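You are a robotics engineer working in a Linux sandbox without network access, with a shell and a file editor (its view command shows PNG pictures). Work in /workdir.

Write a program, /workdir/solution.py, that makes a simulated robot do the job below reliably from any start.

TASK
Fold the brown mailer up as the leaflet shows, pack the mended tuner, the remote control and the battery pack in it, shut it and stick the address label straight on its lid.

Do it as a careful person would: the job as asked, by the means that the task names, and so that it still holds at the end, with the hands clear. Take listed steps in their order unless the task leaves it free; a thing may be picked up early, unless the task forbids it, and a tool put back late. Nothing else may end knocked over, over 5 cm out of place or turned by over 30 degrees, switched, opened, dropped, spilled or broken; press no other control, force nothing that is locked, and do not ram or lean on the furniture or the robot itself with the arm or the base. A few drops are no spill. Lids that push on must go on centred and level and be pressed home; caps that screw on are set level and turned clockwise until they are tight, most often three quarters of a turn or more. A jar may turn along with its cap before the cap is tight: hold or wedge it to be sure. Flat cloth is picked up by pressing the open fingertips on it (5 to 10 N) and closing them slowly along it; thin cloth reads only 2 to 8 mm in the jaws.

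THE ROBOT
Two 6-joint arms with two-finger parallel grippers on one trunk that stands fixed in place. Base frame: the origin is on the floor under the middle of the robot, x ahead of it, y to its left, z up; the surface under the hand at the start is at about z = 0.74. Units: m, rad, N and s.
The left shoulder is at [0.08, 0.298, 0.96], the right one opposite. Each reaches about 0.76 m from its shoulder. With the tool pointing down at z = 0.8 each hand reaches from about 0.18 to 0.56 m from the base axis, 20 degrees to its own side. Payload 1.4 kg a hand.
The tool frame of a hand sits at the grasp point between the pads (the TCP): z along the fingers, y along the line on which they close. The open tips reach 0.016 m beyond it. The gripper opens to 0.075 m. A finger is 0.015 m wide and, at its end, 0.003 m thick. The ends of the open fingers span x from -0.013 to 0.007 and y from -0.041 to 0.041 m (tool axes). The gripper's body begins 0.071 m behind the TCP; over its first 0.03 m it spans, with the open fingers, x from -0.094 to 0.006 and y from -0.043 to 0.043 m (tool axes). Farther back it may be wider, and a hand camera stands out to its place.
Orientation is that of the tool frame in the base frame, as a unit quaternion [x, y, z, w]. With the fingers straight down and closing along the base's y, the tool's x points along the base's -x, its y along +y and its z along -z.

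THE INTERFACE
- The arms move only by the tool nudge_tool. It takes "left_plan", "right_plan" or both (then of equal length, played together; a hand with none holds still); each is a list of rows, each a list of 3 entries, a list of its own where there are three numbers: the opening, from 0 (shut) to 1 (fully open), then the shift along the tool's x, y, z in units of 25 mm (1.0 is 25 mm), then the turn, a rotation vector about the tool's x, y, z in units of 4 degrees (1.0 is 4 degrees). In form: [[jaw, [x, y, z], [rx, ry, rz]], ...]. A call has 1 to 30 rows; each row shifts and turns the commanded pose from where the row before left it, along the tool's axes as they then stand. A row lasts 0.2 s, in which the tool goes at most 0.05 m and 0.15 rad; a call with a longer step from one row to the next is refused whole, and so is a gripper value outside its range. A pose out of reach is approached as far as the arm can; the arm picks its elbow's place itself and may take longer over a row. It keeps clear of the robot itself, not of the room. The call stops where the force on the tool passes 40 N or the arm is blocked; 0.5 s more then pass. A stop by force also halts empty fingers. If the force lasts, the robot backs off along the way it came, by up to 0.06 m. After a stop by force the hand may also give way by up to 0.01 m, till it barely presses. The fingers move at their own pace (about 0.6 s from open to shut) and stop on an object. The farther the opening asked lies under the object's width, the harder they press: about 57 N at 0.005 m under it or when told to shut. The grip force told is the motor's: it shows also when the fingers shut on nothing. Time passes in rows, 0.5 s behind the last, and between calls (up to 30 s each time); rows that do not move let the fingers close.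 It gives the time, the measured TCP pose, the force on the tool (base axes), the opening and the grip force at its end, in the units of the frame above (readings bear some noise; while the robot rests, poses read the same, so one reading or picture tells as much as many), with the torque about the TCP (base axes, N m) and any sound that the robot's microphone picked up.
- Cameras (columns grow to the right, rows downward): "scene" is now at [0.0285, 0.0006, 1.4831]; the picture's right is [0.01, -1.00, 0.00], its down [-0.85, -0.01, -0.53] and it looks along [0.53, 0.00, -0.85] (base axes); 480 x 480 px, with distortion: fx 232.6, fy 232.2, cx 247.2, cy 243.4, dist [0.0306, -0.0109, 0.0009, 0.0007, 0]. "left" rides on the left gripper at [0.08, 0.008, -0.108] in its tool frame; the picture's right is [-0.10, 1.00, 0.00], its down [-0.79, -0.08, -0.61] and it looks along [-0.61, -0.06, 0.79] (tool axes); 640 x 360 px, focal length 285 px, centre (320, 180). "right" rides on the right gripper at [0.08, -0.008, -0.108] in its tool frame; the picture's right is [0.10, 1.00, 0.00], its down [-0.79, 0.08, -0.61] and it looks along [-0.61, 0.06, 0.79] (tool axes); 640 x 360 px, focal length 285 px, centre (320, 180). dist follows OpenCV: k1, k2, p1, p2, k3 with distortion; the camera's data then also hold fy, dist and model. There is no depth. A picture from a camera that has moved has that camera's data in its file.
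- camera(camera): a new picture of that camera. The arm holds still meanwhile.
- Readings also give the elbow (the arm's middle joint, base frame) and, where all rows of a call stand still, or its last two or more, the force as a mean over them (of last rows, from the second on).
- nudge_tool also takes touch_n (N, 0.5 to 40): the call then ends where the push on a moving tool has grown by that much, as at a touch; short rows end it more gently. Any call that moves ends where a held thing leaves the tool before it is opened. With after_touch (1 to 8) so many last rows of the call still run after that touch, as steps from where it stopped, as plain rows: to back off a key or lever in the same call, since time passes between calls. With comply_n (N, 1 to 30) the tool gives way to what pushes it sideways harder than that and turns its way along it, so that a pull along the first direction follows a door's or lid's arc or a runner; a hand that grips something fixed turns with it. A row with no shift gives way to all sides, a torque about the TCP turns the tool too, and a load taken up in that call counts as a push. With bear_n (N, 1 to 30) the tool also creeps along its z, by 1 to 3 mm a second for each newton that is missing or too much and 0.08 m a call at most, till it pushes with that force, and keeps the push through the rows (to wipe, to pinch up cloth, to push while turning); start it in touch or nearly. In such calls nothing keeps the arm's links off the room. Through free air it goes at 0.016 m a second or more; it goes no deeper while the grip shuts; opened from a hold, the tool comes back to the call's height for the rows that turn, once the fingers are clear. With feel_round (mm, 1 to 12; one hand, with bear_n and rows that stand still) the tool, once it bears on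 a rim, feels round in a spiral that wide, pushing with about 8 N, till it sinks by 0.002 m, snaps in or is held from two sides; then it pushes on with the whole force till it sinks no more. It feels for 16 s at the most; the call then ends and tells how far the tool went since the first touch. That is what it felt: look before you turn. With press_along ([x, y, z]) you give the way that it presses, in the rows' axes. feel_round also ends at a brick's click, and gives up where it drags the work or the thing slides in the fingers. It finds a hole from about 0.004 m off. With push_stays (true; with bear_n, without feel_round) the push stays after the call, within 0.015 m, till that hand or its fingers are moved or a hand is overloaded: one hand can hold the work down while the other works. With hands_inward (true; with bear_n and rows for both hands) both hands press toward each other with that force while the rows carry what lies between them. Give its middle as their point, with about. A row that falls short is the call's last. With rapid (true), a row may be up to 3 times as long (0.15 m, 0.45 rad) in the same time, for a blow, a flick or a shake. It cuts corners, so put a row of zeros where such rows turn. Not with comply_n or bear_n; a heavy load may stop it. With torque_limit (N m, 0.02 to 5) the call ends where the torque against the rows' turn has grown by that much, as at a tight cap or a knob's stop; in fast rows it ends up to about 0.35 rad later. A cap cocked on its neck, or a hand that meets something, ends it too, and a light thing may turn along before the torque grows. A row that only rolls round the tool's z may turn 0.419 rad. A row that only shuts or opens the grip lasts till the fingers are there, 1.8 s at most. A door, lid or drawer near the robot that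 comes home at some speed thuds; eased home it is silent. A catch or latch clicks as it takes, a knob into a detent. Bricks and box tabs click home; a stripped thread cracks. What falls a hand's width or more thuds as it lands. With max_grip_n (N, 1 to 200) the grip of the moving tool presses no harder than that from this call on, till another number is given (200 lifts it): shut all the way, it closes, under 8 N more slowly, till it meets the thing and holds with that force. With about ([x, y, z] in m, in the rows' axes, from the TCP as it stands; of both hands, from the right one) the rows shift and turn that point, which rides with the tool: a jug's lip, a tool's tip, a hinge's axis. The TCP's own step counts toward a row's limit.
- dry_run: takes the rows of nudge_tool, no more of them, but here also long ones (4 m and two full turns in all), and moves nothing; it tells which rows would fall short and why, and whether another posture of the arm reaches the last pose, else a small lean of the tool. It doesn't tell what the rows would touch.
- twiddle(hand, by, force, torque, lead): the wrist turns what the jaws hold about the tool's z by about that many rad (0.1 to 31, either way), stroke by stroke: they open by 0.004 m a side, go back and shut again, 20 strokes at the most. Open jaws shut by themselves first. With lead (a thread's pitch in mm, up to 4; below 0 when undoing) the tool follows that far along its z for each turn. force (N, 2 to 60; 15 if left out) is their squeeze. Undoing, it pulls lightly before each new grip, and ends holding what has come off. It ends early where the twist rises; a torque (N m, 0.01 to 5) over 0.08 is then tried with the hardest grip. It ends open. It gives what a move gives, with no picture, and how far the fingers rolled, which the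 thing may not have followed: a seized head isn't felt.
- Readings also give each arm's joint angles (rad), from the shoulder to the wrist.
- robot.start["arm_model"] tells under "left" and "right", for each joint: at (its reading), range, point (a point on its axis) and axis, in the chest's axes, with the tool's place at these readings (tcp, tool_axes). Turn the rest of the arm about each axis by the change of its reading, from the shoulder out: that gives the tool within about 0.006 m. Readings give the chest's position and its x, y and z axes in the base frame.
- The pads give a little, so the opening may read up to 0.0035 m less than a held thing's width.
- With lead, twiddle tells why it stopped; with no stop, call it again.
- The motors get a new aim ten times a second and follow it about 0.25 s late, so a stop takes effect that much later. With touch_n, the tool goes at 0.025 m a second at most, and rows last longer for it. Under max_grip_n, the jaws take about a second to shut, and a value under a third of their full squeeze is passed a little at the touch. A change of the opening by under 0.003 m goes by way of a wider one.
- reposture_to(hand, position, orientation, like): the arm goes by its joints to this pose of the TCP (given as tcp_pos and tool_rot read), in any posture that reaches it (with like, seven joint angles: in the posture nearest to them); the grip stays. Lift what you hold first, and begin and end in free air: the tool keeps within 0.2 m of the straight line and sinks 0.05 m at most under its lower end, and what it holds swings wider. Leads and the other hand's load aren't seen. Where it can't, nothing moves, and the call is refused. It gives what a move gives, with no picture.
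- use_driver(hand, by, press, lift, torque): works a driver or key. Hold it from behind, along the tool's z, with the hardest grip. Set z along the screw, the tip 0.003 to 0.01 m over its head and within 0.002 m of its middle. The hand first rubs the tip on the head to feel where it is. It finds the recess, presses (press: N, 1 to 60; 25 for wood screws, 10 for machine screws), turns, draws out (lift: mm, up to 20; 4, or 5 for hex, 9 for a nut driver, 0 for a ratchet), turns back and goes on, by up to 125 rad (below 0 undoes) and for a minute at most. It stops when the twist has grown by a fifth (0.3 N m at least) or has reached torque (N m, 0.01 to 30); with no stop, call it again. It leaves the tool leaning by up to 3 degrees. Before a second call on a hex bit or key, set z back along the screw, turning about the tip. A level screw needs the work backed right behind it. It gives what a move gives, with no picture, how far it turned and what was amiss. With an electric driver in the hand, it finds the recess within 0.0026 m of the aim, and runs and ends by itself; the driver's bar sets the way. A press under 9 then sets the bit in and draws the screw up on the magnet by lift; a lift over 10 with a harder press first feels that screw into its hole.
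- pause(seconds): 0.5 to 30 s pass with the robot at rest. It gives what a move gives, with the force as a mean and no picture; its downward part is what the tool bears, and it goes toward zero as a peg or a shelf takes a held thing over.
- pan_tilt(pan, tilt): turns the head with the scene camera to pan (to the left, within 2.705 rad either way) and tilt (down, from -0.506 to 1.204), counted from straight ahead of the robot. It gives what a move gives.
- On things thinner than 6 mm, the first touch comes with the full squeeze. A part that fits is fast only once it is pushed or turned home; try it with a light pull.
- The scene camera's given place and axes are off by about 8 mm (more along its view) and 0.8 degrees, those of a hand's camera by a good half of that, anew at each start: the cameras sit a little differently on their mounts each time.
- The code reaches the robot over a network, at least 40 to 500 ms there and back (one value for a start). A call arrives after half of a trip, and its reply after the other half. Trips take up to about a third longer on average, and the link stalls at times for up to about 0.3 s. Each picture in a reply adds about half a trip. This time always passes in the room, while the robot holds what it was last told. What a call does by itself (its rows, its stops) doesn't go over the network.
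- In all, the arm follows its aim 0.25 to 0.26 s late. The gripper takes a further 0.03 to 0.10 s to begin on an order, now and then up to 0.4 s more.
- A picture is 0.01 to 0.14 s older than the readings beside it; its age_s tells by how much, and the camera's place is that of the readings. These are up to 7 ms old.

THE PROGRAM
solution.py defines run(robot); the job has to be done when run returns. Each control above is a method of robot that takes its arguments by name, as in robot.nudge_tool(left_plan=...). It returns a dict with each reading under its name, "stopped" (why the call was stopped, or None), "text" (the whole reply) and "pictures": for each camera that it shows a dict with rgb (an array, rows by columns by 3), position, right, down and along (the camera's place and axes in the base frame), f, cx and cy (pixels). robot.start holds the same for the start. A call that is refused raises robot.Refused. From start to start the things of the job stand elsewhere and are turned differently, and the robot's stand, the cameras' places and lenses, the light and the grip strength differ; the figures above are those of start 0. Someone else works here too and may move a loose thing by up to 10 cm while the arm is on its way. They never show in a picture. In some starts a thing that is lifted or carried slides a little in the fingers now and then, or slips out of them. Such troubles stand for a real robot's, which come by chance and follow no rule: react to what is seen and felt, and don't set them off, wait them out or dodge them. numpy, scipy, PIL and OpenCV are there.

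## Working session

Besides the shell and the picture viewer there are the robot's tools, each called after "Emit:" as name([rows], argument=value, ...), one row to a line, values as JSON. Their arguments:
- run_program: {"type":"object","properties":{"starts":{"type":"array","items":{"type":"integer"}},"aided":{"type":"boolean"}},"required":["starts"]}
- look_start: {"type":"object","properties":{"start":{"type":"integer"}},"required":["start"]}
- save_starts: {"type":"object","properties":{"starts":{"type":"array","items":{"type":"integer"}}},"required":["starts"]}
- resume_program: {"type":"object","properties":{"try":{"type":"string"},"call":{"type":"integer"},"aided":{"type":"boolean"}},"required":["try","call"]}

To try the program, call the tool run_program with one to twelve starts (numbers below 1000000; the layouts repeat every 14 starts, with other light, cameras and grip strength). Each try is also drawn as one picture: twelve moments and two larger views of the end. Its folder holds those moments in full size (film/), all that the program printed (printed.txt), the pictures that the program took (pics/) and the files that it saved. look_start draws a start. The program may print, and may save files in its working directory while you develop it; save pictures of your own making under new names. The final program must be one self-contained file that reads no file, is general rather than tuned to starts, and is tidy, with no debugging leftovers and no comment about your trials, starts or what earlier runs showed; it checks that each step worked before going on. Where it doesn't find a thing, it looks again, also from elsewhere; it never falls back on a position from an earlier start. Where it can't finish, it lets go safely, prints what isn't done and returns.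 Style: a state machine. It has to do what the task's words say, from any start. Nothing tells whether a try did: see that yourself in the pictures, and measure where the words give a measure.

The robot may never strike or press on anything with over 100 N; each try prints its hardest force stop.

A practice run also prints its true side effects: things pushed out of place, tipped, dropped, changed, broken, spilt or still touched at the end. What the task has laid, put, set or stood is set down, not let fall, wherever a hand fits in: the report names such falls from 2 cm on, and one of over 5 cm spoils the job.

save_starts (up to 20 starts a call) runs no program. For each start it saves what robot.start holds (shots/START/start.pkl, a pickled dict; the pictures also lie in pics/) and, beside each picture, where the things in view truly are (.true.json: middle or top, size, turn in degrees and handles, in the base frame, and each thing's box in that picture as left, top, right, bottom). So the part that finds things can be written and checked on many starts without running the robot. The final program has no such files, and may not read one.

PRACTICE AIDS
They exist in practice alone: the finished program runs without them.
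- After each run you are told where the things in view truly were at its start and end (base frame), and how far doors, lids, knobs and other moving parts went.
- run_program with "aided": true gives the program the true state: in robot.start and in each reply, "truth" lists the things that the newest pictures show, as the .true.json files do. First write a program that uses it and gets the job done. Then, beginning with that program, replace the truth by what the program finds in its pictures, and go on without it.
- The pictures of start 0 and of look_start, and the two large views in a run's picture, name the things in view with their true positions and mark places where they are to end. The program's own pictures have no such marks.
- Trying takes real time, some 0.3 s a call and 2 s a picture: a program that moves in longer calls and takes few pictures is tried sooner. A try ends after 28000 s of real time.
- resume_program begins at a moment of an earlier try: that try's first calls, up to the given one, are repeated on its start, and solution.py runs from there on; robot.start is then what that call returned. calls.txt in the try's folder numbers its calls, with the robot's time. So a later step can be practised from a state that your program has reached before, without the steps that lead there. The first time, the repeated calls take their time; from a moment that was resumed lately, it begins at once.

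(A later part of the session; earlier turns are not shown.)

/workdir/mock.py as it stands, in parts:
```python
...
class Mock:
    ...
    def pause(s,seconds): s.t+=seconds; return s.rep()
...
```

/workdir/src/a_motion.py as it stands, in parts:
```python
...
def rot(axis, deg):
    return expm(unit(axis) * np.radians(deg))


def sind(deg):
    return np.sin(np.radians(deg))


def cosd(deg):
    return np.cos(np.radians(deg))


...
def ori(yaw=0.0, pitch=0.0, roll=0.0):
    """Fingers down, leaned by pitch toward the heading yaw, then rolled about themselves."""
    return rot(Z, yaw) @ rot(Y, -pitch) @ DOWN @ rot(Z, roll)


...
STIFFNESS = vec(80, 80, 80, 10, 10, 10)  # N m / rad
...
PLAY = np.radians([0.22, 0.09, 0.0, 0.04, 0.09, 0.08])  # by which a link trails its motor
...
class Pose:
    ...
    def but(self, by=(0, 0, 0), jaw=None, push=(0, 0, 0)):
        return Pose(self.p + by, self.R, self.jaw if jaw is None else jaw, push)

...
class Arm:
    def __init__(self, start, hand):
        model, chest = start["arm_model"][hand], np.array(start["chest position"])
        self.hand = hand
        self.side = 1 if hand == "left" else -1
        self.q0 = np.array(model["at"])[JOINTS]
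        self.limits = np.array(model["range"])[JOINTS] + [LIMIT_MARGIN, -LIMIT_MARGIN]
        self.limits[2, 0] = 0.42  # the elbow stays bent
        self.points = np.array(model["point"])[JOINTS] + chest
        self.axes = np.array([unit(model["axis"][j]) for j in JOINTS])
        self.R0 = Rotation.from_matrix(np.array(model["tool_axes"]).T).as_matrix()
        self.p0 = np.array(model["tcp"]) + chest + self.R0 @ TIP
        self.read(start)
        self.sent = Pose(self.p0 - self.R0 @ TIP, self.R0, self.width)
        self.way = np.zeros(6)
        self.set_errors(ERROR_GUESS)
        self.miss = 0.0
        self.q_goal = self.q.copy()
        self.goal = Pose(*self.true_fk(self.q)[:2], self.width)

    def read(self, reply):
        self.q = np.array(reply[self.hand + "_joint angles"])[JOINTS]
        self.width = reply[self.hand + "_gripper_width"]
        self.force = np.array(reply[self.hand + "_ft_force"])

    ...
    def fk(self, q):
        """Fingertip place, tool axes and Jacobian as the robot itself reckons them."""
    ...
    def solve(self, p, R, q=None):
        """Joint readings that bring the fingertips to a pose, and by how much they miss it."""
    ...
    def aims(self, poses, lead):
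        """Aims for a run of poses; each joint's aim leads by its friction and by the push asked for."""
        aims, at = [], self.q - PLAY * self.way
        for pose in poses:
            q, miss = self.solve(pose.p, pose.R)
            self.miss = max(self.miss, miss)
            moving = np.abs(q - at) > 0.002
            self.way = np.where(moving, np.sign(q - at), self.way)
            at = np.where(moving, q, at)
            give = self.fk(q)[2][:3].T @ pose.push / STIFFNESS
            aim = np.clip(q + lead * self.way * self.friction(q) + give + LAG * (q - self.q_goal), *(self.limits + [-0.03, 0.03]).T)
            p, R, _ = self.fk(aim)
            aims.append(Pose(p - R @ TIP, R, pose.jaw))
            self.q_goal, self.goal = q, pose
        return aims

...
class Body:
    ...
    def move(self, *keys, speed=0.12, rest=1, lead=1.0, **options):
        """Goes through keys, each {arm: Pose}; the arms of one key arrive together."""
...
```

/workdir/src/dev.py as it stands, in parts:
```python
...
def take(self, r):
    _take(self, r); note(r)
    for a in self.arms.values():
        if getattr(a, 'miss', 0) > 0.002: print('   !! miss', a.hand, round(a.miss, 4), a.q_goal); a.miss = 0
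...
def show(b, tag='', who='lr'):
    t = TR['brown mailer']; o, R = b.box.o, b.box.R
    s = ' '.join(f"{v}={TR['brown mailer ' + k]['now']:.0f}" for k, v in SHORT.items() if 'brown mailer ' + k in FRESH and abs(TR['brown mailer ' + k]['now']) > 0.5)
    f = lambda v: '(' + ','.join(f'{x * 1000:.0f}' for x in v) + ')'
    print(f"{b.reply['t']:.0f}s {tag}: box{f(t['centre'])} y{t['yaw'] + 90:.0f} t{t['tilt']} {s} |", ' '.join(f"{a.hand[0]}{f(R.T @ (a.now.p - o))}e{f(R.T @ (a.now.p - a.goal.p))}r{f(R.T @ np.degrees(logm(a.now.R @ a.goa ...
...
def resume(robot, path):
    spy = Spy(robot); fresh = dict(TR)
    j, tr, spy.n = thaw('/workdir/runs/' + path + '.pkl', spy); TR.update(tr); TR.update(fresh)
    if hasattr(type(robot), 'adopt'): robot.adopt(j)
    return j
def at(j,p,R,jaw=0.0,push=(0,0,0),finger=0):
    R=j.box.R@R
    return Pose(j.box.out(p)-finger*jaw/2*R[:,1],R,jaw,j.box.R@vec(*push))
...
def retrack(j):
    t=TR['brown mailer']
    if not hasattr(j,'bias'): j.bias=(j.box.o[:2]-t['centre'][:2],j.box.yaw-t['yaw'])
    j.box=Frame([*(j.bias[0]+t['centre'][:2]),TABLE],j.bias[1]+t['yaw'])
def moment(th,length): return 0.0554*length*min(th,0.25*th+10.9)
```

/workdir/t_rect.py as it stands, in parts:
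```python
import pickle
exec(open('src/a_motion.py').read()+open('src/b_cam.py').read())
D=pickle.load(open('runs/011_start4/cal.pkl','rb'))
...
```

```bash
cd /workdir && cat src/dev.py src/exp10.py src/exp12.py build.sh last.sh lib.py mock.py clear.py
```

```text
# ---------------------------------------------------------------- development helpers
import pickle, time
np.set_printoptions(precision=4, suppress=True, linewidth=220)
SHORT = {'front wall': 'F', 'back wall': 'B', 'lid': 'Lid', 'tuck flap': 'T', 'left front ear': 'lfe', 'right front ear': 'rfe', 'left back ear': 'lbe', 'right back ear': 'rbe',
         'left outer wall': 'lo', 'left wall top': 'lt', 'left inner wall': 'li', 'right outer wall': 'ro', 'right wall top': 'rt', 'right inner wall': 'ri', 'left lid wing': 'lw', 'right lid wing': 'rw'}
TR = {}
FRESH = set()
_log = open('log.txt', 'w')
_print = print
def print(*a):
    _print(*a, file=_log, flush=True)
def note(r):
    FRESH.clear()
    for t in r.get('truth') or []:
        TR[t['name']] = t; FRESH.add(t['name'])
    extra = [l for l in r['text'].split('\n') if not l.startswith(('t:', 'left_', 'right_', 'chest', 'head', 'left joints', 'right joints', 'taken', 'stops so far'))]
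    if extra: print('   !!', ' | '.join(extra)[:400])
_take = Body.take
def take(self, r):
    _take(self, r); note(r)
    for a in self.arms.values():
        if getattr(a, 'miss', 0) > 0.002: print('   !! miss', a.hand, round(a.miss, 4), a.q_goal); a.miss = 0
Body.take = take
def true_box():
    t = TR['brown mailer']
    return vec(*t['centre'][:2], 0.74), rot(Z, t['yaw'] + 90)
def show(b, tag='', who='lr'):
    t = TR['brown mailer']; o, R = b.box.o, b.box.R
    s = ' '.join(f"{v}={TR['brown mailer ' + k]['now']:.0f}" for k, v in SHORT.items() if 'brown mailer ' + k in FRESH and abs(TR['brown mailer ' + k]['now']) > 0.5)
    f = lambda v: '(' + ','.join(f'{x * 1000:.0f}' for x in v) + ')'
    print(f"{b.reply['t']:.0f}s {tag}: box{f(t['centre'])} y{t['yaw'] + 90:.0f} t{t['tilt']} {s} |", ' '.join(f"{a.hand[0]}{f(R.T @ (a.now.p - o))}e{f(R.T @ (a.now.p - a.goal.p))}r{f(R.T @ np.degrees(logm(a.now.R @ a.goal.R.T)) / 1000)}F{f(R.T @ a.force / 1000)}" for a in b.arms.values() if a.hand[0] in who))
def cal_report(j):
    print('box', j.box.o, j.box.yaw, 'true', TR.get('brown mailer'))
    print([(len(v.seen[0]), round(float(np.median(abs(line_misses(v, j.box, v.seen)))), 1)) for v in j.views])
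    for a in j.arms.values():
        v = next(v for v in j.views if v.arm is a)
        print(a.hand, np.degrees(a.offset).round(1), (a.errors[6:12] * 1000).round(1), (v.project(finger_corners(v.width), *v.mounted()) - j.tips[a]).ravel().round(1))
class Spy:
    def __init__(s, robot): s.r = robot; s.n = 0; s.start = robot.start; s.Refused = robot.Refused; note(robot.start)
    def __getattr__(s, k):
        def f(**kw):
            s.n += 1
            r = getattr(s.r, k)(**kw)
            if k == 'camera': note(r)
            return r
        return f
class _P(pickle.Pickler):
    def persistent_id(s, o):
        if isinstance(o, Spy): return 'robot'
        if isinstance(o, type) and o.__module__ == Spy.__module__ and globals().get(o.__name__) is o: return o.__name__
def freeze(o, name):
    with open(name, 'wb') as f: _P(f).dump(o)
def thaw(name, robot=None):
    u = pickle.Unpickler.__new__(type('U', (pickle.Unpickler,), {'persistent_load': lambda s, k: robot if k == 'robot' else globals()[k]}))
    u.__init__(open(name, 'rb')); return u.load()
def ck(j, name):
    freeze((j, dict(TR), j.robot.n), f'ck_{name}.pkl'); print(f'## checkpoint {name}: call {j.robot.n} t {j.reply["t"]}')
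def resume(robot, path):
    spy = Spy(robot); fresh = dict(TR)
    j, tr, spy.n = thaw('/workdir/runs/' + path + '.pkl', spy); TR.update(tr); TR.update(fresh)
    if hasattr(type(robot), 'adopt'): robot.adopt(j)
    return j
def at(j,p,R,jaw=0.0,push=(0,0,0),finger=0):
    R=j.box.R@R
    return Pose(j.box.out(p)-finger*jaw/2*R[:,1],R,jaw,j.box.R@vec(*push))
def on(j,panel,folds,p,R,jaw=0.0,push=(0,0,0),finger=0):
    Rp,t=placement(panel,folds);return at(j,Rp@vec(*p)+t,Rp@R,jaw,Rp@vec(*push),finger)
def retrack(j):
    t=TR['brown mailer']
    if not hasattr(j,'bias'): j.bias=(j.box.o[:2]-t['centre'][:2],j.box.yaw-t['yaw'])
    j.box=Frame([*(j.bias[0]+t['centre'][:2]),TABLE],j.bias[1]+t['yaw'])
def moment(th,length): return 0.0554*length*min(th,0.25*th+10.9)
def run(robot):
    j=resume(robot,'014_start12/ck_cal');retrack(j)
    L,R=j.left,j.right
    def edge(th,r=0.073,F=0,T=0,down=0,tilt=8,dz=0,jaw=0.075,pitch=0):
        return at(j,(-0.064-r*cosd(th),-0.05,0.003+r*sind(th)+dz),rot(Y,-tilt)@ori(90,15+pitch/2),jaw,(F*cosd(th)+T*sind(th),0,-F*sind(th)+T*cosd(th)-down),1)
    def both(z=0.003,F=0): return {A:at(j,(0.0,A.side*0.13,z),ori(-A.side*20,5),0,(0,0,-F)) for A in (L,R)}
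    j.move(both(0.08),both(0.018),speed=0.2);j.move(both(),both(F=3),speed=0.025)
    j.box=Frame([0.398,0,TABLE],0);j.move(both(F=3),speed=0.04);j.move(both(0.03));retrack(j);show(j,'drag');ck(j,'std')
    hold=at(j,(0.04,0.045,0.003),ori(-70,28))
    j.move({L:hold.but(0.03*Z),R:edge(0,0.08,dz=0.03)},{L:hold.but(0.012*Z),R:edge(0,0.08,dz=0.012)},speed=0.2)
    j.move({L:hold,R:edge(0,0.08,dz=-0.0015)},{L:hold.but(push=-10*Z),R:edge(0,0.08,dz=-0.0015,down=6)},speed=0.025);show(j,'down')
    j.move({R:edge(0,F=7,dz=-0.0015,down=5)},{R:edge(0,F=7,dz=-0.0015,down=1)},speed=0.025);show(j,'in')
    for th in (10,20,25):
        j.move({R:edge(th,F=7,T=moment(th,0.2)/0.073)},speed=0.05);show(j,f'arc{th}')
    j.move({R:edge(22,0.085)},{R:edge(0,0.08,dz=0.005)},speed=0.08);show(j,'free')
    j.move({R:edge(0,0.08,dz=-0.0015,down=2)},{R:edge(0,F=6,dz=-0.0015)},speed=0.025);show(j,'in')
    for th in (15,30,45,60,75):
        j.move({R:edge(th,0.073-0.012*sind(th),F=6-th/15,T=moment(th,0.2)/0.073,pitch=max(0,th-30)/1.5,jaw=0.075-th*0.0006,tilt=8+th/12)},speed=0.05);show(j,f'arc{th}')
    def grip(th,jaw=0.0,r=0.033,**k): return on(j,'front',{'front':th},(-0.064-r,-0.02,0.0015),ori(30,90,-90),jaw,**k)
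    j.move({R:grip(75,0.02,0.058)},{R:grip(75,0.015)},speed=0.04);show(j,'straddle')
    j.move({R:grip(75)},rest=4);show(j,f'pinch {R.width}')
    j.move({L:hold},{L:hold.but(0.03*Z)},{L:at(j,(0.0,0.2,0.12),ori(-70,45),0.075)});show(j,'left off')
    ck(j,'pinch')
    for th in (100,115,130):
        j.move({R:grip(th)});show(j,f'fold{th} {R.width}')
    j.look(L)
    for th in (110,87,70,55):
        j.move({R:grip(th)});show(j,f'fold{th}')
    j.look(L);ck(j,'front')
def run(robot):
    j=resume(robot,'014_start12/ck_cal');retrack(j)
    L,R=j.left,j.right
    def both(z=0.003,F=0,G=0): return {A:at(j,(0.0,A.side*0.13,z),ori(-A.side*20,5),0,(G,0,-F)) for A in (L,R)}
    j.move(both(0.08),both(0.018),speed=0.2);j.move(both(),both(F=7),speed=0.025)
    j.box=Frame([0.41,0,TABLE],0);j.move(both(F=7,G=2),speed=0.04);show(j,'drag');j.move(both(),both(0.03));retrack(j);show(j,'drag');ck(j,'std')
    def edge(th,r=0.073,F=0,T=0,down=0,dz=0,jaw=0.075):
        return at(j,(-0.064-r*cosd(th),-0.07,r*sind(th)+dz),rot(Y,-tilt)@ori(90,pitch),jaw,(F*cosd(th)+T*sind(th),0,-F*sind(th)+T*cosd(th)-down),1)
    hold=at(j,(0.04,0.05,0.003),ori(-70,30))
    j.move({L:hold.but(0.03*Z)},{L:hold.but(0.012*Z)},speed=0.2);j.move({L:hold},{L:hold.but(push=-10*Z)},speed=0.025)
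    for tilt,pitch,F in ((8,0,8),(8,0,4),(4,0,8),(18,0,8),(18,0,4),(8,15,8),(18,15,8),(8,6,8)):
        j.move({R:edge(0,0.08,dz=0.03)},{R:edge(0,0.08,dz=0.012)},speed=0.15)
        j.move({R:edge(0,0.08)},{R:edge(0,0.08,down=6)},speed=0.025);show(j,f'== {tilt,pitch,F} down','r')
        j.move({R:edge(0,F=F+2,down=5)},{R:edge(0,F=F,down=3)},speed=0.025);show(j,'in','r')
        for th in (0,5,12):
            j.move({R:edge(th,F=F,T=moment(th,0.2)/0.073)},speed=0.03);show(j,f'arc{th}','r')
cat src/[a-z]_*.py src/dev.py src/$1.py > solution.py
#!/bin/bash
d=$(ls -d /workdir/runs/* | tail -1); n=$(basename $d | cut -d_ -f1)
for r in /workdir/runs/${n}_*; do echo "== $r"; cat $r/log.txt; done
"""offline access to the program's code: from lib import *"""
import os,sys
os.makedirs('/tmp/mock',exist_ok=True); _d=os.getcwd(); os.chdir('/tmp/mock')
import glob as _g
_src=''.join(open(f).read() for f in sorted(_g.glob('/workdir/src/[a-z]_*.py'))+['/workdir/src/dev.py'])
exec(compile(_src,'src','exec')); os.chdir(_d); print=_print
def save(img,name='/workdir/v/a.png'):
    if os.path.exists(name): os.remove(name)
    cv2.imwrite(name,np.ascontiguousarray(img[...,::-1]) if img.ndim==3 else img)
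def grid(ims,cols):
    h=max(i.shape[0] for i in ims);w=max(i.shape[1] for i in ims);rows=-(-len(ims)//cols)
    o=np.zeros((rows*h,cols*w,3),np.uint8)
    for k,i in enumerate(ims):
        if i.ndim==2:i=np.dstack([i]*3)
        o[k//cols*h:k//cols*h+i.shape[0],k%cols*w:k%cols*w+i.shape[1]]=i
    return o
import json
def shot(n):
    st=pickle.load(open(f'/workdir/shots/{n}/start.pkl','rb'));T={}
    for c in ['scene','left','right']:
        for t in json.load(open(f'/workdir/shots/{n}/pics/000_{c}.true.json'))['things']: T[t['name']]=t
    t=T['brown mailer'];return st,T,Frame([*t['centre'][:2],0.74],t['yaw']+90)
def topview(v,B,us,vs,step,z=0.0):
    u,w=np.meshgrid(np.arange(us[1],us[0],-step),np.arange(vs[1],vs[0],-step),indexing='ij')
    return v.warp(B.out(np.stack([u,w,np.full_like(u,z)],-1))).copy()
"""Kinematic stand-in for the robot: catches crashes and reach problems offline."""
import sys, pickle, json, runpy, os, numpy as np
from scipy.spatial.transform import Rotation as Rot
sys.path.insert(0,'/workdir/src')
import kin
class Mock:
    class Refused(Exception): pass
    def __init__(s,n):
        s.start=pickle.load(open(f'/workdir/shots/{n}/start.pkl','rb'))
        T={}
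        for c in ['scene','left','right']:
            for t in json.load(open(f'/workdir/shots/{n}/pics/000_{c}.true.json'))['things']: T[t['name']]=t
        s.truth=list(T.values()); s.start['truth']=s.truth
        s.K={h:kin.Kin(s.start,h) for h in('left','right')}
        s.q={h:k.q0.copy() for h,k in s.K.items()}; s.qc={h:k.q0.copy() for h,k in s.K.items()}
        s.c={h:k.fk(k.q0) for h,k in s.K.items()}; s.w={h:0.075 for h in s.K}; s.t=0; s.calls=0
    def adopt(s,j):
        s.j=j;s.truth=[]
        for h,a in j.arms.items():
            s.q[h]=a.q.copy();s.qc[h]=a.q.copy();s.c[h]=(a.sent.p.copy(),a.sent.R.copy())
    def rep(s):
        r={'stopped':None,'text':'t: 0','t':s.t,'truth':s.truth,'pictures':{}}
        for h in s.K:
            r[h+'_joint angles']=list(np.insert(s.q[h],2,0)); r[h+'_gripper_width']=s.w[h]; r[h+'_ft_force']=[0,0,0]; r[h+'_torque']=[0,0,0]; r[h+'_gripper_force']=0
            p,R=s.K[h].fk(s.q[h]); r[h+'_tcp_pos']=list(p); r[h+'_tool_rot']=list(Rot.from_matrix(R).as_quat())
        return r
    def nudge_tool(s,**kw):
        s.calls+=1
        n=max(len(kw.get(h+'_plan',[])) for h in s.K);assert n<=30;worst={}
        for i in range(n):
            for h in s.K:
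                if not kw.get(h+'_plan'): continue
                j,d,w=kw[h+'_plan'][i]
                d=np.array(d)*0.025;w=np.radians(np.array(w)*4)
                assert np.linalg.norm(d)<=0.05 and np.linalg.norm(w)<=0.15 and 0<=j<=1
                p,R=s.c[h]; s.c[h]=(p+R@d,R@Rot.from_rotvec(w).as_matrix()); s.w[h]=j*0.075
                s.qc[h],e=s.K[h].ik(*s.c[h],s.qc[h],8)
                f=np.array([0.005,0.0165+0.016*np.sin(s.qc[h][1]),0.0175,0.015,0.0125,0.0125])
                s.q[h]=np.clip(s.q[h],s.qc[h]-f,s.qc[h]+f)
            for k,v in s.margins(kw,i==n-1).items(): worst[k]=min(v,worst.get(k,1))
        w=' '.join(f'{k}:{v*1000:.0f}' for k,v in worst.items() if v<0.02)
        if w: s.say('   !! margin',w)
        s.t+=0.2*n+0.9
        return s.rep()
    def margins(s,kw,last):
        S={};o={};D=lambda a,b:np.linalg.norm(a[:,None]-b,axis=2).min()
        slab=lambda v:np.hypot(np.maximum(v[:,0]-0.15,0),np.maximum(np.maximum(v[:,2]-0.89,0.81-v[:,2]),0)).min()
        def sk(h,q):
            p,R,pts,_=s.K[h].fk(q,True)
            return (np.vstack([np.linspace(pts[i],pts[i+1],12) for i in (2,3,4)]),np.linspace(pts[5],p,8),(p+R@[0.085,0,-0.119])[None])
        for h in s.K:
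            S[h]=sk(h,s.qc[h]);o[h[0]+'body']=min(slab(S[h][0])-0.068,slab(S[h][2])-0.03)
        P=[(S['left'],S['right'])]+[(S[h],sk(k,s.j.arms[k].q_goal)) for h,k in (('left','right'),('right','left')) if kw.get(h+'_plan') and (last or not kw.get(k+'_plan'))]
        o['arms']=min(D(a[0],b[0]) for a,b in P)-0.1;o['hand-arm']=min(min(D(a[0],b[1]),D(a[1],b[0])) for a,b in P)-0.09;o['cam-arm']=min(min(D(a[0],b[2]),D(a[2],b[0])) for a,b in P)-0.06
        return o
    def pause(s,seconds): s.t+=seconds; return s.rep()
    def reposture_to(s,**k): return s.rep()
    def pan_tilt(s,**k): return s.rep()
    def camera(s,camera): return {'stopped':None,'text':'taken','truth':s.truth,'pictures':{camera:s.start['pictures'][camera]}}
if __name__=='__main__':
    np.seterr(all="ignore")
    os.makedirs('/tmp/mock',exist_ok=True); os.chdir('/tmp/mock')
    m=Mock(int(sys.argv[1])); g={'__name__':'sol'}; exec(compile(open('/workdir/solution.py').read(),'/workdir/solution.py','exec'),g)
    def measure(j):
        t=g['TR']['brown mailer'];j.box=g['Frame']([*t['centre'][:2],.74],t['yaw']+90)
    g['Job'].measure_arms=measure; g['cal_report']=lambda j:0
    m.say=g['print'];init=g['Body'].__init__
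    def hook(j,r): m.j=j;init(j,r)
    g['Body'].__init__=hook
    if 'resume(robot' in open('/workdir/solution.py').read().split('def run(')[-1]: m.start['truth']=[]
    g['run'](m)
    print('time',round(m.t),'calls',m.calls); os.system("grep -A1 '!!' log.txt | grep -v '^--' | cut -c1-${W:-45} | head -60")
"""offline clearance tool"""
from lib import *
from scipy.spatial import cKDTree
def fill(poly,step):
    poly=np.array(poly,float);lo,hi=poly.min(0),poly.max(0)
    g=np.stack(np.meshgrid(np.arange(lo[0],hi[0]+1e-9,step),np.arange(lo[1],hi[1]+1e-9,step)),-1).reshape(-1,2)
    c=(poly*1e4).astype(np.float32)
    g=g[[cv2.pointPolygonTest(c,(float(a*1e4),float(b*1e4)),False)>=0 for a,b in g]]
    e=[np.linspace(a,b,int(np.linalg.norm(b-a)/step*1.5)+2) for a,b in zip(poly,np.roll(poly,-1,0))]
    return np.vstack([g]+e)
def boxpts(lo,hi,step=0.006):
    ax=[np.linspace(a,b,max(2,int((b-a)/step)+1)) for a,b in zip(lo,hi)]
    g=np.stack(np.meshgrid(*ax),-1).reshape(-1,3)
    return g[(np.isclose(g,lo)|np.isclose(g,hi)).any(1)]
def cyl(a,b,r,step=0.007):
    a,b=np.array(a,float),np.array(b,float);w=unit(b-a);e=unit(np.cross(w,[0.3,0.5,0.81]));f=np.cross(w,e)
    t=np.linspace(0,2*np.pi,max(4,int(2*np.pi*r/step)),endpoint=False);ring=np.outer(np.cos(t),e)+np.outer(np.sin(t),f)
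    return np.vstack([p+r*ring for p in np.linspace(a,b,int(np.linalg.norm(b-a)/step)+2)]+[p+k*r*ring for p in (a,b) for k in (0.33,0.66)])
_F=fill(np.array([(6,0),(-6,0),(-40,37),(-60,51),(-94,62),(-94,75),(6,75)])/1000,0.003)
def handparts(jaw):
    o={}
    for s,n in ((1,'f+'),(-1,'f-')):
        o[n]=np.vstack([np.c_[_F[:,0],s*(jaw/2+k*(0.003+0.27*_F[:,1])),-_F[:,1]] for k in (0,0.5,1)])
    o['plate']=boxpts((-0.094,-0.043,-0.1),(0.006,0.043,-0.075))
    o['motor']=cyl((-0.044,0,-0.1),(-0.044,0,-0.215),0.029)
    o['cam']=np.vstack([boxpts((0.07,-0.02,-0.15),(0.102,0.02,-0.118)),cyl((-0.015,0,-0.138),(0.07,0,-0.138),0.004)])
    return o
def armparts(arm,q,jaw):
    p,R,J=arm.true_fk(q);o={k:p+v@R.T for k,v in handparts(jaw).items()}
    Rr,t=np.eye(3),np.zeros(3);pts=[];qq=q+arm.offset
    for i in range(6):
        pt=Rr@arm.points[i]+t;pts.append(pt);Rr=Rr@expm(arm.axes[i]*(qq[i]-arm.q0[i]));t=pt-Rr@arm.points[i]
    w=p+R@vec(-0.044,0,-0.185);a4=J[3:,3];p4=pts[3]+a4*(a4@(w-pts[3]));p3=pts[2]+a4*(a4@(w-pts[2]));d=unit(p4-w)
    o['wrist']=np.vstack([cyl(w+0.03*d,p4,0.03),cyl(p4-0.035*a4,p4+0.035*a4,0.033)]);o['fore']=cyl(p4,p3,0.03,0.012)
    return o
_P={k:np.c_[f,np.full(len(f),CARD/2)] for k,v in PANELS.items() for f in [fill(v[3][:,:2],0.003)]}
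def boxparts(B,folds): return {(k if isinstance(k,str) else k[0]+'+-'[k[1]<0]):B.out(folded(k,folds,v)) for k,v in _P.items()}
def near(A,Bp,limit):
    out=[]
    for kb,b in Bp.items():
        T=cKDTree(b)
        for ka,a in A.items():
            d=T.query(a,distance_upper_bound=limit)[0].min()
            if d<limit: out.append((round(d*1000),ka,kb))
    return sorted(out)
def report(tag,B,folds,key,limit=0.012,skip=()):
    parts={};s=tag;W=[]
    for arm,pose in key.items():
        q,miss=arm.solve(pose.p,pose.R)
        if miss>0.002:
            for q0 in ([0,.55,1.5,.9,1.57,0],[0,.8,1.7,-.5,1.57,0]):
                q2,m2=arm.solve(pose.p,pose.R,np.array(q0,float))
                if m2<miss-0.001:q,miss=q2,m2;s+=' JUMP'
        arm.q_goal=q;A=parts[arm]=armparts(arm,q,pose.jaw)
        s+=f' | {arm.hand[0]} q{np.degrees(q).round().astype(int)}'+(f' MISS{miss*1000:.0f}' if miss>0.002 else '')
        s+=''.join(f' {a}/{b}:{d}' for d,a,b in near(A,boxparts(B,folds),limit) if not(a[0]=='f' and a!='fore' and b in skip))
        for k,v in A.items():
            z=v[:,2].min()-TABLE
            if z<(0.025 if k not in('f+','f-') else -0.001): s+=f' {k}/table:{z*1000:.0f}'
        w=pose.p+pose.R@vec(-0.044,0,-0.185);c=pose.p+pose.R@vec(0.085,0,-0.135);W.append((w,c))
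        if w[0]<0.26: s+=f' wrist@{w[0]*1000:.0f},{w[2]*1000:.0f}'
        if c[0]<0.21: s+=f' cam@{c[0]*1000:.0f},{c[2]*1000:.0f}'
    if len(parts)==2:
        n=near(*parts.values(),0.03);N=np.linalg.norm
        if N(W[0][0]-W[1][0])<0.19: s+=f' ww{N(W[0][0]-W[1][0])*1000:.0f}'
        cw=min(N(W[0][0]-W[1][1]),N(W[0][1]-W[1][0]))
        if cw<0.13: s+=f' cw{cw*1000:.0f}'
        if n:s+=f' || hands {n[0]}'
    print(s)
def nominal():
    st=pickle.load(open('/workdir/shots/12/start.pkl','rb'));return Arm(st,'left'),Arm(st,'right')
def on(B,panel,folds,p,R,jaw=0.003):
    Rp,t=placement(panel,folds);return Pose(B.out(Rp@vec(*p)+t),B.R@Rp@R,jaw)
```

View /workdir/start0/pics/000_scene.png

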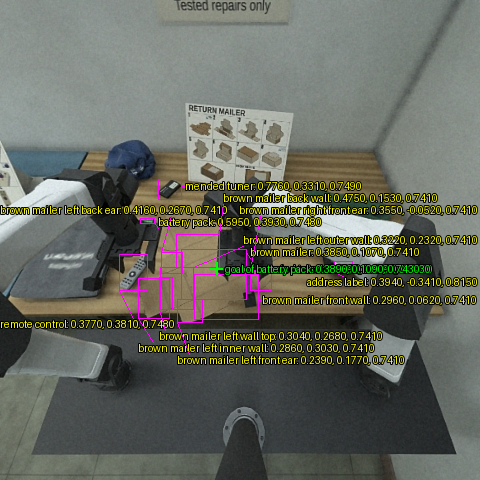

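```bash
cd /workdir && python3 - <<'E'
s=open('src/a_motion.py').read()
old=s[s.index("        aims, at = [], self.q - PLAY * self.way"):s.index("            aim = np.clip(q + lead")]
new='''        aims = []
        if not self.goal.push.any():
            self.drawn = self.q - PLAY * self.way
        for pose in poses:
            q, miss = self.solve(pose.p, pose.R)
            self.miss = max(self.miss, miss)
            give = self.fk(q)[2][:3].T @ pose.push / STIFFNESS
            change = q + 0.2 * give - self.drawn
            moving = np.abs(change) > 0.002
            self.way = np.where(moving, np.sign(change), self.way)
            self.drawn = self.drawn + change * moving
'''
s=s.replace(old,new).replace("        self.q_goal = self.q.copy()\n","        self.q_goal = self.drawn = self.q.copy()\n")
open('src/a_motion.py','w').write(s)
E
cat > src/exp13.py <<'E'
def run(robot):
    j=resume(robot,'024_start12/ck_std');retrack(j)
    L,R=j.left,j.right
    def edge(th,r=0.073,F=0,T=0,down=0,dz=0):
        return at(j,(-0.064-r*cosd(th)-(0.003 if jaw==0 else 0),-0.05,r*sind(th)+dz),rot(Y,-tilt)@ori(90,pitch),jaw,(F*cosd(th)+T*sind(th),0,-F*sind(th)+T*cosd(th)-down),1)
    hold=at(j,(0.045,0.045,0.003),ori(-70,30))
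    j.move({L:hold.but(0.03*Z)},{L:hold.but(0.012*Z)},speed=0.2);j.move({L:hold},{L:hold.but(push=-11*Z)},speed=0.025)
    for jaw,tilt,pitch,F,sp in ((.075,4,4,10,0.03),(.075,4,4,10,0.12),(0,3,4,10,0.03),(0,3,4,10,0.12),(0,18,4,10,0.03),(0,18,4,10,0.12),(0,30,4,10,0.06),(.075,4,20,10,0.06),(0,3,20,10,0.06)):
        retrack(j)
        j.move({R:edge(0,0.08,dz=0.03)},{R:edge(0,0.08,dz=0.012)},speed=0.15)
        j.move({R:edge(0,0.08)},{R:edge(0,0.08,down=4)},speed=0.025);show(j,f'== {jaw,tilt,pitch,F,sp} down','r')
        j.move({R:edge(0,F=F,down=4)},{R:edge(0,F=F,down=2)},speed=0.025);show(j,'in','r')
        for th in (12,):
            j.move({R:edge(th,F=F,T=moment(th,0.2)/0.073)},speed=sp);show(j,f'arc{th}','r')
        j.move({R:edge(12,0.085)},speed=0.1)
E
bash build.sh exp13 && python3 mock.py 12
```

```text
   !! margin arms:11
14s in: box(396,-3,742) y-2 t0  | r(-39,-34,1
   !! margin arms:12
16s arc12: box(396,-3,742) y-2 t0  | r(-35,-3
   !! margin arms:11
24s in: box(396,-3,742) y-2 t0  | r(-39,-34,1
   !! margin arms:13
25s arc12: box(396,-3,742) y-2 t0  | r(-37,-3
   !! margin rbody:13
   !! margin rbody:11
31s == (0, 3, 4, 10, 0.03) down: box(396,-3,7
   !! margin rbody:13
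   !! margin rbody:18
   !! margin rbody:16
41s == (0, 3, 4, 10, 0.12) down: box(396,-3,7
   !! margin rbody:13
   !! margin rbody:-25
   !! margin rbody:-28
50s == (0, 18, 4, 10, 0.03) down: box(396,-3,
   !! margin rbody:-15
53s in: box(396,-3,742) y-2 t0  | r(-97,-41,1
   !! margin rbody:16
54s arc12: box(396,-3,742) y-2 t0  | r(-92,-3
   !! margin rbody:-26
   !! margin rbody:-21
   !! margin rbody:-23
60s == (0, 18, 4, 10, 0.12) down: box(396,-3,
   !! margin rbody:-15
62s in: box(396,-3,742) y-2 t0  | r(-97,-41,1
   !! margin rbody:20
63s arc12: box(396,-3,742) y-2 t0  | r(-93,-4
   !! margin rbody:-26
   !! margin rbody:-55
   !! margin rbody:-59
69s == (0, 30, 4, 10, 0.06) down: box(396,-3,
   !! margin rbody:-48
72s in: box(396,-3,742) y-2 t0  | r(-108,-48,
   !! margin rbody:-19
73s arc12: box(396,-3,742) y-2 t0  | r(-103,-
   !! margin rbody:-57
   !! margin rbody:-34
80s == (0.075, 4, 20, 10, 0.06) down: box(396
   !! margin rbody:12
   !! margin rbody:5
89s == (0, 3, 20, 10, 0.06) down: box(396,-3,
   !! margin rbody:11
time 95 calls 47
```

Emit:
resume_program(try="024_start12", call=33, aided=true)

```text
start 12: the program ran to its end; ended at 150 s after 47 calls; force stops 0; side effects: parcel is still touched; picture: runs/025_start12/film.png
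truly, at the start (base frame, m): brown mailer middle [0.362, -0.005, 0.741], turned -93.0 degrees; mended tuner middle [0.496, 0.295, 0.749], turned -1.0 degrees; brown mailer inside top [0.366, -0.006, 0.743], turned -93.0 degrees; remote control middle [0.332, 0.303, 0.748], turned -89.0 degrees; battery pack middle [0.663, 0.245, 0.748], turned -66.0 degrees; address label middle [0.358, -0.433, 0.815], turned -68.0 degrees; brown mailer left inner wall middle [0.374, 0.213, 0.741], turned to 0.0 degrees (shut 90.0, open 0.0); brown mailer left wall top middle [0.372, 0.174, 0.741], turned to 0.0 degrees (shut 90.0, open 0.0); brown mailer right outer wall middle [0.354, -0.145, 0.741], turned to 0.0 degrees (shut 90.0, open 0.0); brown mailer right front ear middle [0.256, -0.129, 0.741], turned to -0.0 degrees (shut 90.0, open 0.0); brown mailer left outer wall middle [0.37, 0.134, 0.741], turned to 0.0 degrees (shut 90.0, open 0.0); brown mailer right wall top middle [0.352, -0.185, 0.741], turned to 0.0 degrees (shut 90.0, open 0.0); brown mailer front wall middle [0.262, 0.0, 0.741], turned to 0.0 degrees (shut 90.0, open 0.0); brown mailer left front ear middle [0.27, 0.129, 0.741], turned to -0.0 degrees (shut 90.0, open 0.0); brown mailer right inner wall middle [0.35, -0.224, 0.741], turned to 0.0 degrees (shut 90.0, open 0.0); brown mailer right back ear middle [0.454, -0.14, 0.741], turned to 0.0 degrees (shut 90.0, open 0.0)
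truly, at the end (base frame, m): brown mailer middle [0.465, -0.007, 0.741], turned -59.0 degrees; mended tuner middle [0.496, 0.295, 0.749], turned -1.0 degrees; brown mailer inside top [0.469, -0.005, 0.743], turned -59.0 degrees; remote control middle [0.332, 0.303, 0.748], turned -89.0 degrees; address label middle [0.358, -0.433, 0.815], turned -68.0 degrees; brown mailer front wall middle [0.379, -0.059, 0.742], turned to 0.9 degrees (shut 90.0, open 0.0); brown mailer back wall middle [0.551, 0.045, 0.741], turned to 0.0 degrees (shut 90.0, open 0.0); brown mailer left outer wall middle [0.393, 0.113, 0.741], turned to 0.0 degrees (shut 90.0, open 0.0); brown mailer left back ear middle [0.484, 0.154, 0.742], turned to 0.1 degrees (shut 90.0, open 0.0); brown mailer right front ear middle [0.447, -0.169, 0.742], turned to 0.0 degrees (shut 90.0, open 0.0); brown mailer left wall top middle [0.372, 0.147, 0.742], turned to 0.1 degrees (shut 90.0, open 0.0); brown mailer left front ear middle [0.314, 0.052, 0.742], turned to 0.0 degrees (shut 90.0, open 0.0); brown mailer left inner wall middle [0.352, 0.18, 0.742], turned to -0.0 degrees (shut 90.0, open 0.0); brown mailer lid middle [0.636, 0.096, 0.742], turned to 0.0 degrees (shut 90.0, open 0.0); brown mailer left lid wing middle [0.575, 0.198, 0.742], turned to 0.0 degrees (shut 90.0, open 0.0); brown mailer right back ear middle [0.617, -0.066, 0.742], turned to 0.0 degrees (shut 90.0, open 0.0)
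truly, parts that move: brown mailer left inner wall turns from 90 (shut) to 0 (open) degrees: 0 at the start, 0 to 0 on the way, -0 at the end; brown mailer left wall top turns from 90 (shut) to 0 (open) degrees: 0 at the start, 0 to 0.2 on the way, 0.1 at the end; brown mailer right outer wall turns from 90 (shut) to 0 (open) degrees: 0 at the start, 0 to 0.2 on the way, 0.2 at the end; brown mailer right front ear turns from 90 (shut) to 0 (open) degrees: -0 at the start, -0 to -0 on the way, 0 at the end; brown mailer left outer wall turns from 90 (shut) to 0 (open) degrees: 0 at the start, 0 to 0.1 on the way, 0 at the end; brown mailer right wall top turns from 90 (shut) to 0 (open) degrees: 0 at the start, 0 to 0.1 on the way, 0 at the end; brown mailer front wall turns from 90 (shut) to 0 (open) degrees: 0 at the start, 0 to 1 on the way, 0.9 at the end; brown mailer left front ear turns from 90 (shut) to 0 (open) degrees: -0 at the start, -0 to -0 on the way, 0 at the end
```

```bash
cd /workdir && bash last.sh
```

```text
== /workdir/runs/025_start12
78s == (0.075, 4, 4, 10, 0.03) down: box(396,-3,741) y-2 t0  | r(-109,-52,4)e(-2,-2,1)r(-1,0,0)F(0,1,11)
80s in: box(399,-3,741) y-1 t0  | r(-92,-54,6)e(8,-4,3)r(-1,-2,0)F(-11,-4,6)
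81s arc12: box(406,-6,741) y3 t0  | r(-36,-33,41)e(62,17,23)r(3,-13,-1)F(0,-0,-2)
86s == (0.075, 4, 4, 10, 0.12) down: box(406,-6,741) y3 t0  | r(-108,-52,3)e(-1,-2,1)r(-0,0,0)F(-0,1,10)
88s in: box(410,-7,741) y5 t0  | r(-90,-55,6)e(10,-5,3)r(-1,-2,0)F(-10,-4,5)
89s arc12: box(415,-9,741) y7 t0  | r(-31,-28,46)e(67,22,29)r(4,-14,-1)F(-2,0,-2)
94s == (0, 3, 4, 10, 0.03) down: box(415,-9,741) y7 t0  | r(-149,-51,1)e(-2,-1,1)r(-0,1,0)F(-1,2,10)
96s in: box(416,-9,741) y8 t0  | r(-132,-52,2)e(8,-2,2)r(-1,-2,-0)F(-13,-4,4)
98s arc12: box(424,-10,741) y11 t0 F=1 | r(-67,-26,44)e(71,24,29)r(4,-15,-0)F(0,1,-1)
102s == (0, 3, 4, 10, 0.12) down: box(424,-10,741) y11 t0 F=1 | r(-149,-53,1)e(-2,-3,1)r(-0,1,-0)F(1,1,10)
104s in: box(432,-9,741) y14 t0 F=1 | r(-124,-59,3)e(16,-9,3)r(-2,-3,-1)F(-9,-4,2)
105s arc12: box(434,-10,741) y15 t0  | r(-62,-28,48)e(76,22,33)r(4,-16,-0)F(1,1,-0)
111s == (0, 18, 4, 10, 0.03) down: box(434,-10,741) y15 t0  | r(-150,-52,1)e(-3,-2,1)r(-0,0,0)F(0,0,10)
113s in: box(439,-10,741) y18 t0 F=1 | r(-128,-55,5)e(12,-5,5)r(-1,-3,-1)F(-10,-2,2)
114s arc12: box(439,-10,741) y18 t0 F=1 | r(-68,-27,61)e(70,23,46)r(4,-15,-1)F(-0,0,-2)
119s == (0, 18, 4, 10, 0.12) down: box(439,-10,741) y18 t0 F=1 | r(-151,-50,1)e(-4,-0,1)r(-0,1,0)F(-2,2,10)
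121s in: box(446,-10,741) y21 t0  | r(-77,-30,31)e(63,20,31)r(3,-13,-0)F(0,2,0)
122s arc12: box(446,-10,741) y21 t0  | r(-63,-27,64)e(76,23,49)r(4,-17,-1)F(-1,-0,-2)
127s == (0, 30, 4, 10, 0.06) down: box(446,-10,741) y21 t0  | r(-150,-50,2)e(-3,0,2)r(0,0,0)F(-2,2,11)
129s in: box(447,-10,741) y22 t0  | r(-82,-31,39)e(58,19,39)r(3,-13,-1)F(-2,1,1)
130s arc12: box(447,-10,741) y22 t0  | r(-74,-30,68)e(65,20,53)r(4,-16,-1)F(-2,0,-2)
137s == (0.075, 4, 20, 10, 0.06) down: box(447,-10,741) y22 t0  | r(-109,-50,4)e(-2,-0,2)r(-0,1,-0)F(1,0,10)
139s in: box(450,-10,741) y23 t0  | r(-91,-56,7)e(9,-6,5)r(-1,-2,-0)F(-14,-1,5)
140s arc12: box(456,-9,741) y26 t0  | r(-6,-47,65)e(92,3,47)r(0,-19,1)F(0,0,-1)
145s == (0, 3, 20, 10, 0.06) down: box(456,-9,741) y26 t0  | r(-148,-49,2)e(-1,1,2)r(-0,0,-0)F(-1,1,11)
147s in: box(457,-9,742) y27 t0  | r(-132,-52,4)e(8,-2,4)r(-1,-2,0)F(-12,0,5)
148s arc12: box(465,-7,741) y31 t0 F=1 | r(-43,-52,60)e(96,-2,45)r(-0,-20,1)F(-0,-0,-1)
```

```bash
cd /workdir && cat src/exp7.py | head -40; cat > src/exp14.py <<'E'
def run(robot):
    j=resume(robot,'024_start12/ck_std');retrack(j)
    L,R=j.left,j.right
    def edge(th,r=0.0605,F=0,T=0,down=0,dz=0):
        return at(j,(-0.095,-0.1005-r*cosd(th),r*sind(th)+dz),rot(X,tilt)@ori(0,pitch),0.075,(0,F*cosd(th)+T*sind(th),-F*sind(th)+T*cosd(th)-down),-1)
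    hold=at(j,(-0.09,0.05,0.003),ori(-90,10,-60))
    j.move({L:hold.but(0.03*Z)},{L:hold.but(0.012*Z)},speed=0.2);j.move({L:hold},{L:hold.but(push=-12*Z)},speed=0.025)
    for tilt,pitch,F,D in ((4,0,8,6),(4,0,4,4),(4,0,2.5,2),(8,0,8,6),(8,0,4,4),(15,0,4,4),(25,0,4,4),(4,-15,4,4),(4,10,4,4)):
        retrack(j)
        j.move({R:edge(0,0.068,dz=0.03)},{R:edge(0,0.068,dz=0.012)},speed=0.15)
        j.move({R:edge(0,0.068)},{R:edge(0,0.068,down=D)},speed=0.025);show(j,f'== {tilt,pitch,F,D} down','r')
        j.move({R:edge(0,F=F+2,down=D)},{R:edge(0,F=F,down=1)},speed=0.025);show(j,'in','r')
        for th in (10,):
            j.move({R:edge(th,F=F,T=moment(th,0.068)/0.06)},speed=0.03);show(j,f'arc{th}','r')
        j.take(j.robot.pause(seconds=2));show(j,'wait','')
        j.move({R:edge(10,0.075)},speed=0.1)
E
bash build.sh exp14 && python3 mock.py 12
```

```text
def run(robot):
    import os
    print(os.getcwd(), os.path.exists('/workdir/NOTES.md'))
    j=Job(Spy(robot));j.find_blank();print('scene',j.box.o,j.box.yaw);j.measure_arms();cal_report(j);save_state(j);print('t',j.reply['t'])
    for A in (j.left,j.right):
        s=A.side
        for u,v,R in ((0,0.05,ori(-s*30)),(0.1,0,ori(-s*30,30,0)),(0,0.08,ori(-s*60,40,s*90))):
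            p=j.box.out([u,s*v,0.003])
            j.move({A:Pose(p+0.03*Z,R)},speed=0.2)
            j.move({A:Pose(p-0.006*Z,R)},speed=0.02)
            n=A.now;print(A.hand,'touch',round(min((n.p+n.R@vec(dx,dy,0))[2] for dx in(-.0065,.0065) for dy in (-.002,.002))*1000-743,1),A.force)
            j.move({A:Pose(p+0.04*Z,R)})
        j.move({A:j.parked(A)},speed=0.2)
   !! margin rbody:18
9s == (4, 0, 8, 6) down: box(396,-3,742) y-2 
   !! margin rbody:18
21s == (4, 0, 4, 4) down: box(396,-3,742) y-2
   !! margin rbody:18
31s == (4, 0, 2.5, 2) down: box(396,-3,742) y
   !! margin rbody:19
42s == (8, 0, 8, 6) down: box(396,-3,742) y-2
   !! margin rbody:18
53s == (8, 0, 4, 4) down: box(396,-3,742) y-2
   !! margin rbody:19
64s == (15, 0, 4, 4) down: box(396,-3,742) y-
   !! margin rbody:20
   !! margin rbody:17
75s == (25, 0, 4, 4) down: box(396,-3,742) y-
   !! margin rbody:17
77s in: box(396,-3,742) y-2 t0  | r(-94,-113,
   !! margin rbody:19
87s == (4, -15, 4, 4) down: box(396,-3,742) y
   !! margin rbody:-2
   !! margin rbody:-6
99s == (4, 10, 4, 4) down: box(396,-3,742) y-
   !! margin rbody:6
101s in: box(396,-3,742) y-2 t0  | r(-89,-99,
   !! margin rbody:13
102s arc10: box(396,-3,742) y-2 t0  | r(-88,-
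   !! margin rbody:0
time 106 calls 47
```

```bash
cd /workdir && sed -i 's/,(4,10,4,4))/,(8,-8,6,4))/' src/exp14.py && bash build.sh exp14
```

```text
(no output)
```

Emit:
resume_program(try="024_start12", call=33, aided=true)

```text
start 12: the program ran to its end; ended at 166 s after 56 calls; force stops 0; side effects: parcel front is still touched; picture: runs/026_start12/film.png
truly, at the start (base frame, m): brown mailer middle [0.362, -0.005, 0.741], turned -93.0 degrees; mended tuner middle [0.496, 0.295, 0.749], turned -1.0 degrees; brown mailer inside top [0.366, -0.006, 0.743], turned -93.0 degrees; remote control middle [0.332, 0.303, 0.748], turned -89.0 degrees; battery pack middle [0.663, 0.245, 0.748], turned -66.0 degrees; address label middle [0.358, -0.433, 0.815], turned -68.0 degrees; brown mailer left inner wall middle [0.374, 0.213, 0.741], turned to 0.0 degrees (shut 90.0, open 0.0); brown mailer left wall top middle [0.372, 0.174, 0.741], turned to 0.0 degrees (shut 90.0, open 0.0); brown mailer right outer wall middle [0.354, -0.145, 0.741], turned to 0.0 degrees (shut 90.0, open 0.0); brown mailer right front ear middle [0.256, -0.129, 0.741], turned to -0.0 degrees (shut 90.0, open 0.0); brown mailer left outer wall middle [0.37, 0.134, 0.741], turned to 0.0 degrees (shut 90.0, open 0.0); brown mailer right wall top middle [0.352, -0.185, 0.741], turned to 0.0 degrees (shut 90.0, open 0.0); brown mailer front wall middle [0.262, 0.0, 0.741], turned to 0.0 degrees (shut 90.0, open 0.0); brown mailer left front ear middle [0.27, 0.129, 0.741], turned to -0.0 degrees (shut 90.0, open 0.0); brown mailer right inner wall middle [0.35, -0.224, 0.741], turned to 0.0 degrees (shut 90.0, open 0.0); brown mailer right back ear middle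 [0.454, -0.14, 0.741], turned to 0.0 degrees (shut 90.0, open 0.0)
truly, at the end (base frame, m): brown mailer middle [0.396, -0.002, 0.742], turned -92.0 degrees; mended tuner middle [0.496, 0.295, 0.749], turned -1.0 degrees; brown mailer inside top [0.4, -0.002, 0.743], turned -92.0 degrees; remote control middle [0.332, 0.303, 0.748], turned -89.0 degrees; battery pack middle [0.663, 0.245, 0.748], turned -66.0 degrees; address label middle [0.358, -0.433, 0.815], turned -68.0 degrees; brown mailer right front ear middle [0.293, -0.128, 0.741], turned to -0.0 degrees (shut 90.0, open 0.0); brown mailer front wall middle [0.296, 0.001, 0.741], turned to 0.0 degrees (shut 90.0, open 0.0); brown mailer left front ear middle [0.301, 0.13, 0.742], turned to 0.0 degrees (shut 90.0, open 0.0); brown mailer right outer wall middle [0.392, -0.142, 0.742], turned to -0.0 degrees (shut 90.0, open 0.0); brown mailer right wall top middle [0.391, -0.182, 0.742], turned to 0.1 degrees (shut 90.0, open 0.0); brown mailer left outer wall middle [0.401, 0.138, 0.742], turned to 0.0 degrees (shut 90.0, open 0.0); brown mailer right inner wall middle [0.39, -0.221, 0.742], turned to -0.0 degrees (shut 90.0, open 0.0); brown mailer left wall top middle [0.402, 0.178, 0.742], turned to 0.2 degrees (shut 90.0, open 0.0); brown mailer left inner wall middle [0.403, 0.217, 0.742], turned to -0.0 degrees (shut 90.0, open 0.0); brown mailer back wall middle [0.497, -0.005, 0.742], turned to -0.0 degrees (shut 90.0, open 0.0)
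truly, parts that move: brown mailer left inner wall turns from 90 (shut) to 0 (open) degrees: 0 at the start, 0 to 0 on the way, -0 at the end; brown mailer left wall top turns from 90 (shut) to 0 (open) degrees: 0 at the start, 0 to 0.2 on the way, 0.2 at the end; brown mailer right outer wall turns from 90 (shut) to 0 (open) degrees: 0 at the start, 0 to 0 on the way, -0 at the end; brown mailer right front ear turns from 90 (shut) to 0 (open) degrees: -0 at the start, -0 to 9.5 on the way, -0 at the end; brown mailer left outer wall turns from 90 (shut) to 0 (open) degrees: 0 at the start, 0 to 0 on the way, 0 at the end; brown mailer right wall top turns from 90 (shut) to 0 (open) degrees: 0 at the start, 0 to 0.1 on the way, 0.1 at the end; brown mailer front wall turns from 90 (shut) to 0 (open) degrees: 0 at the start, 0 to 0 on the way, 0 at the end; brown mailer left front ear turns from 90 (shut) to 0 (open) degrees: -0 at the start, -0 to -0 on the way, 0 at the end
```

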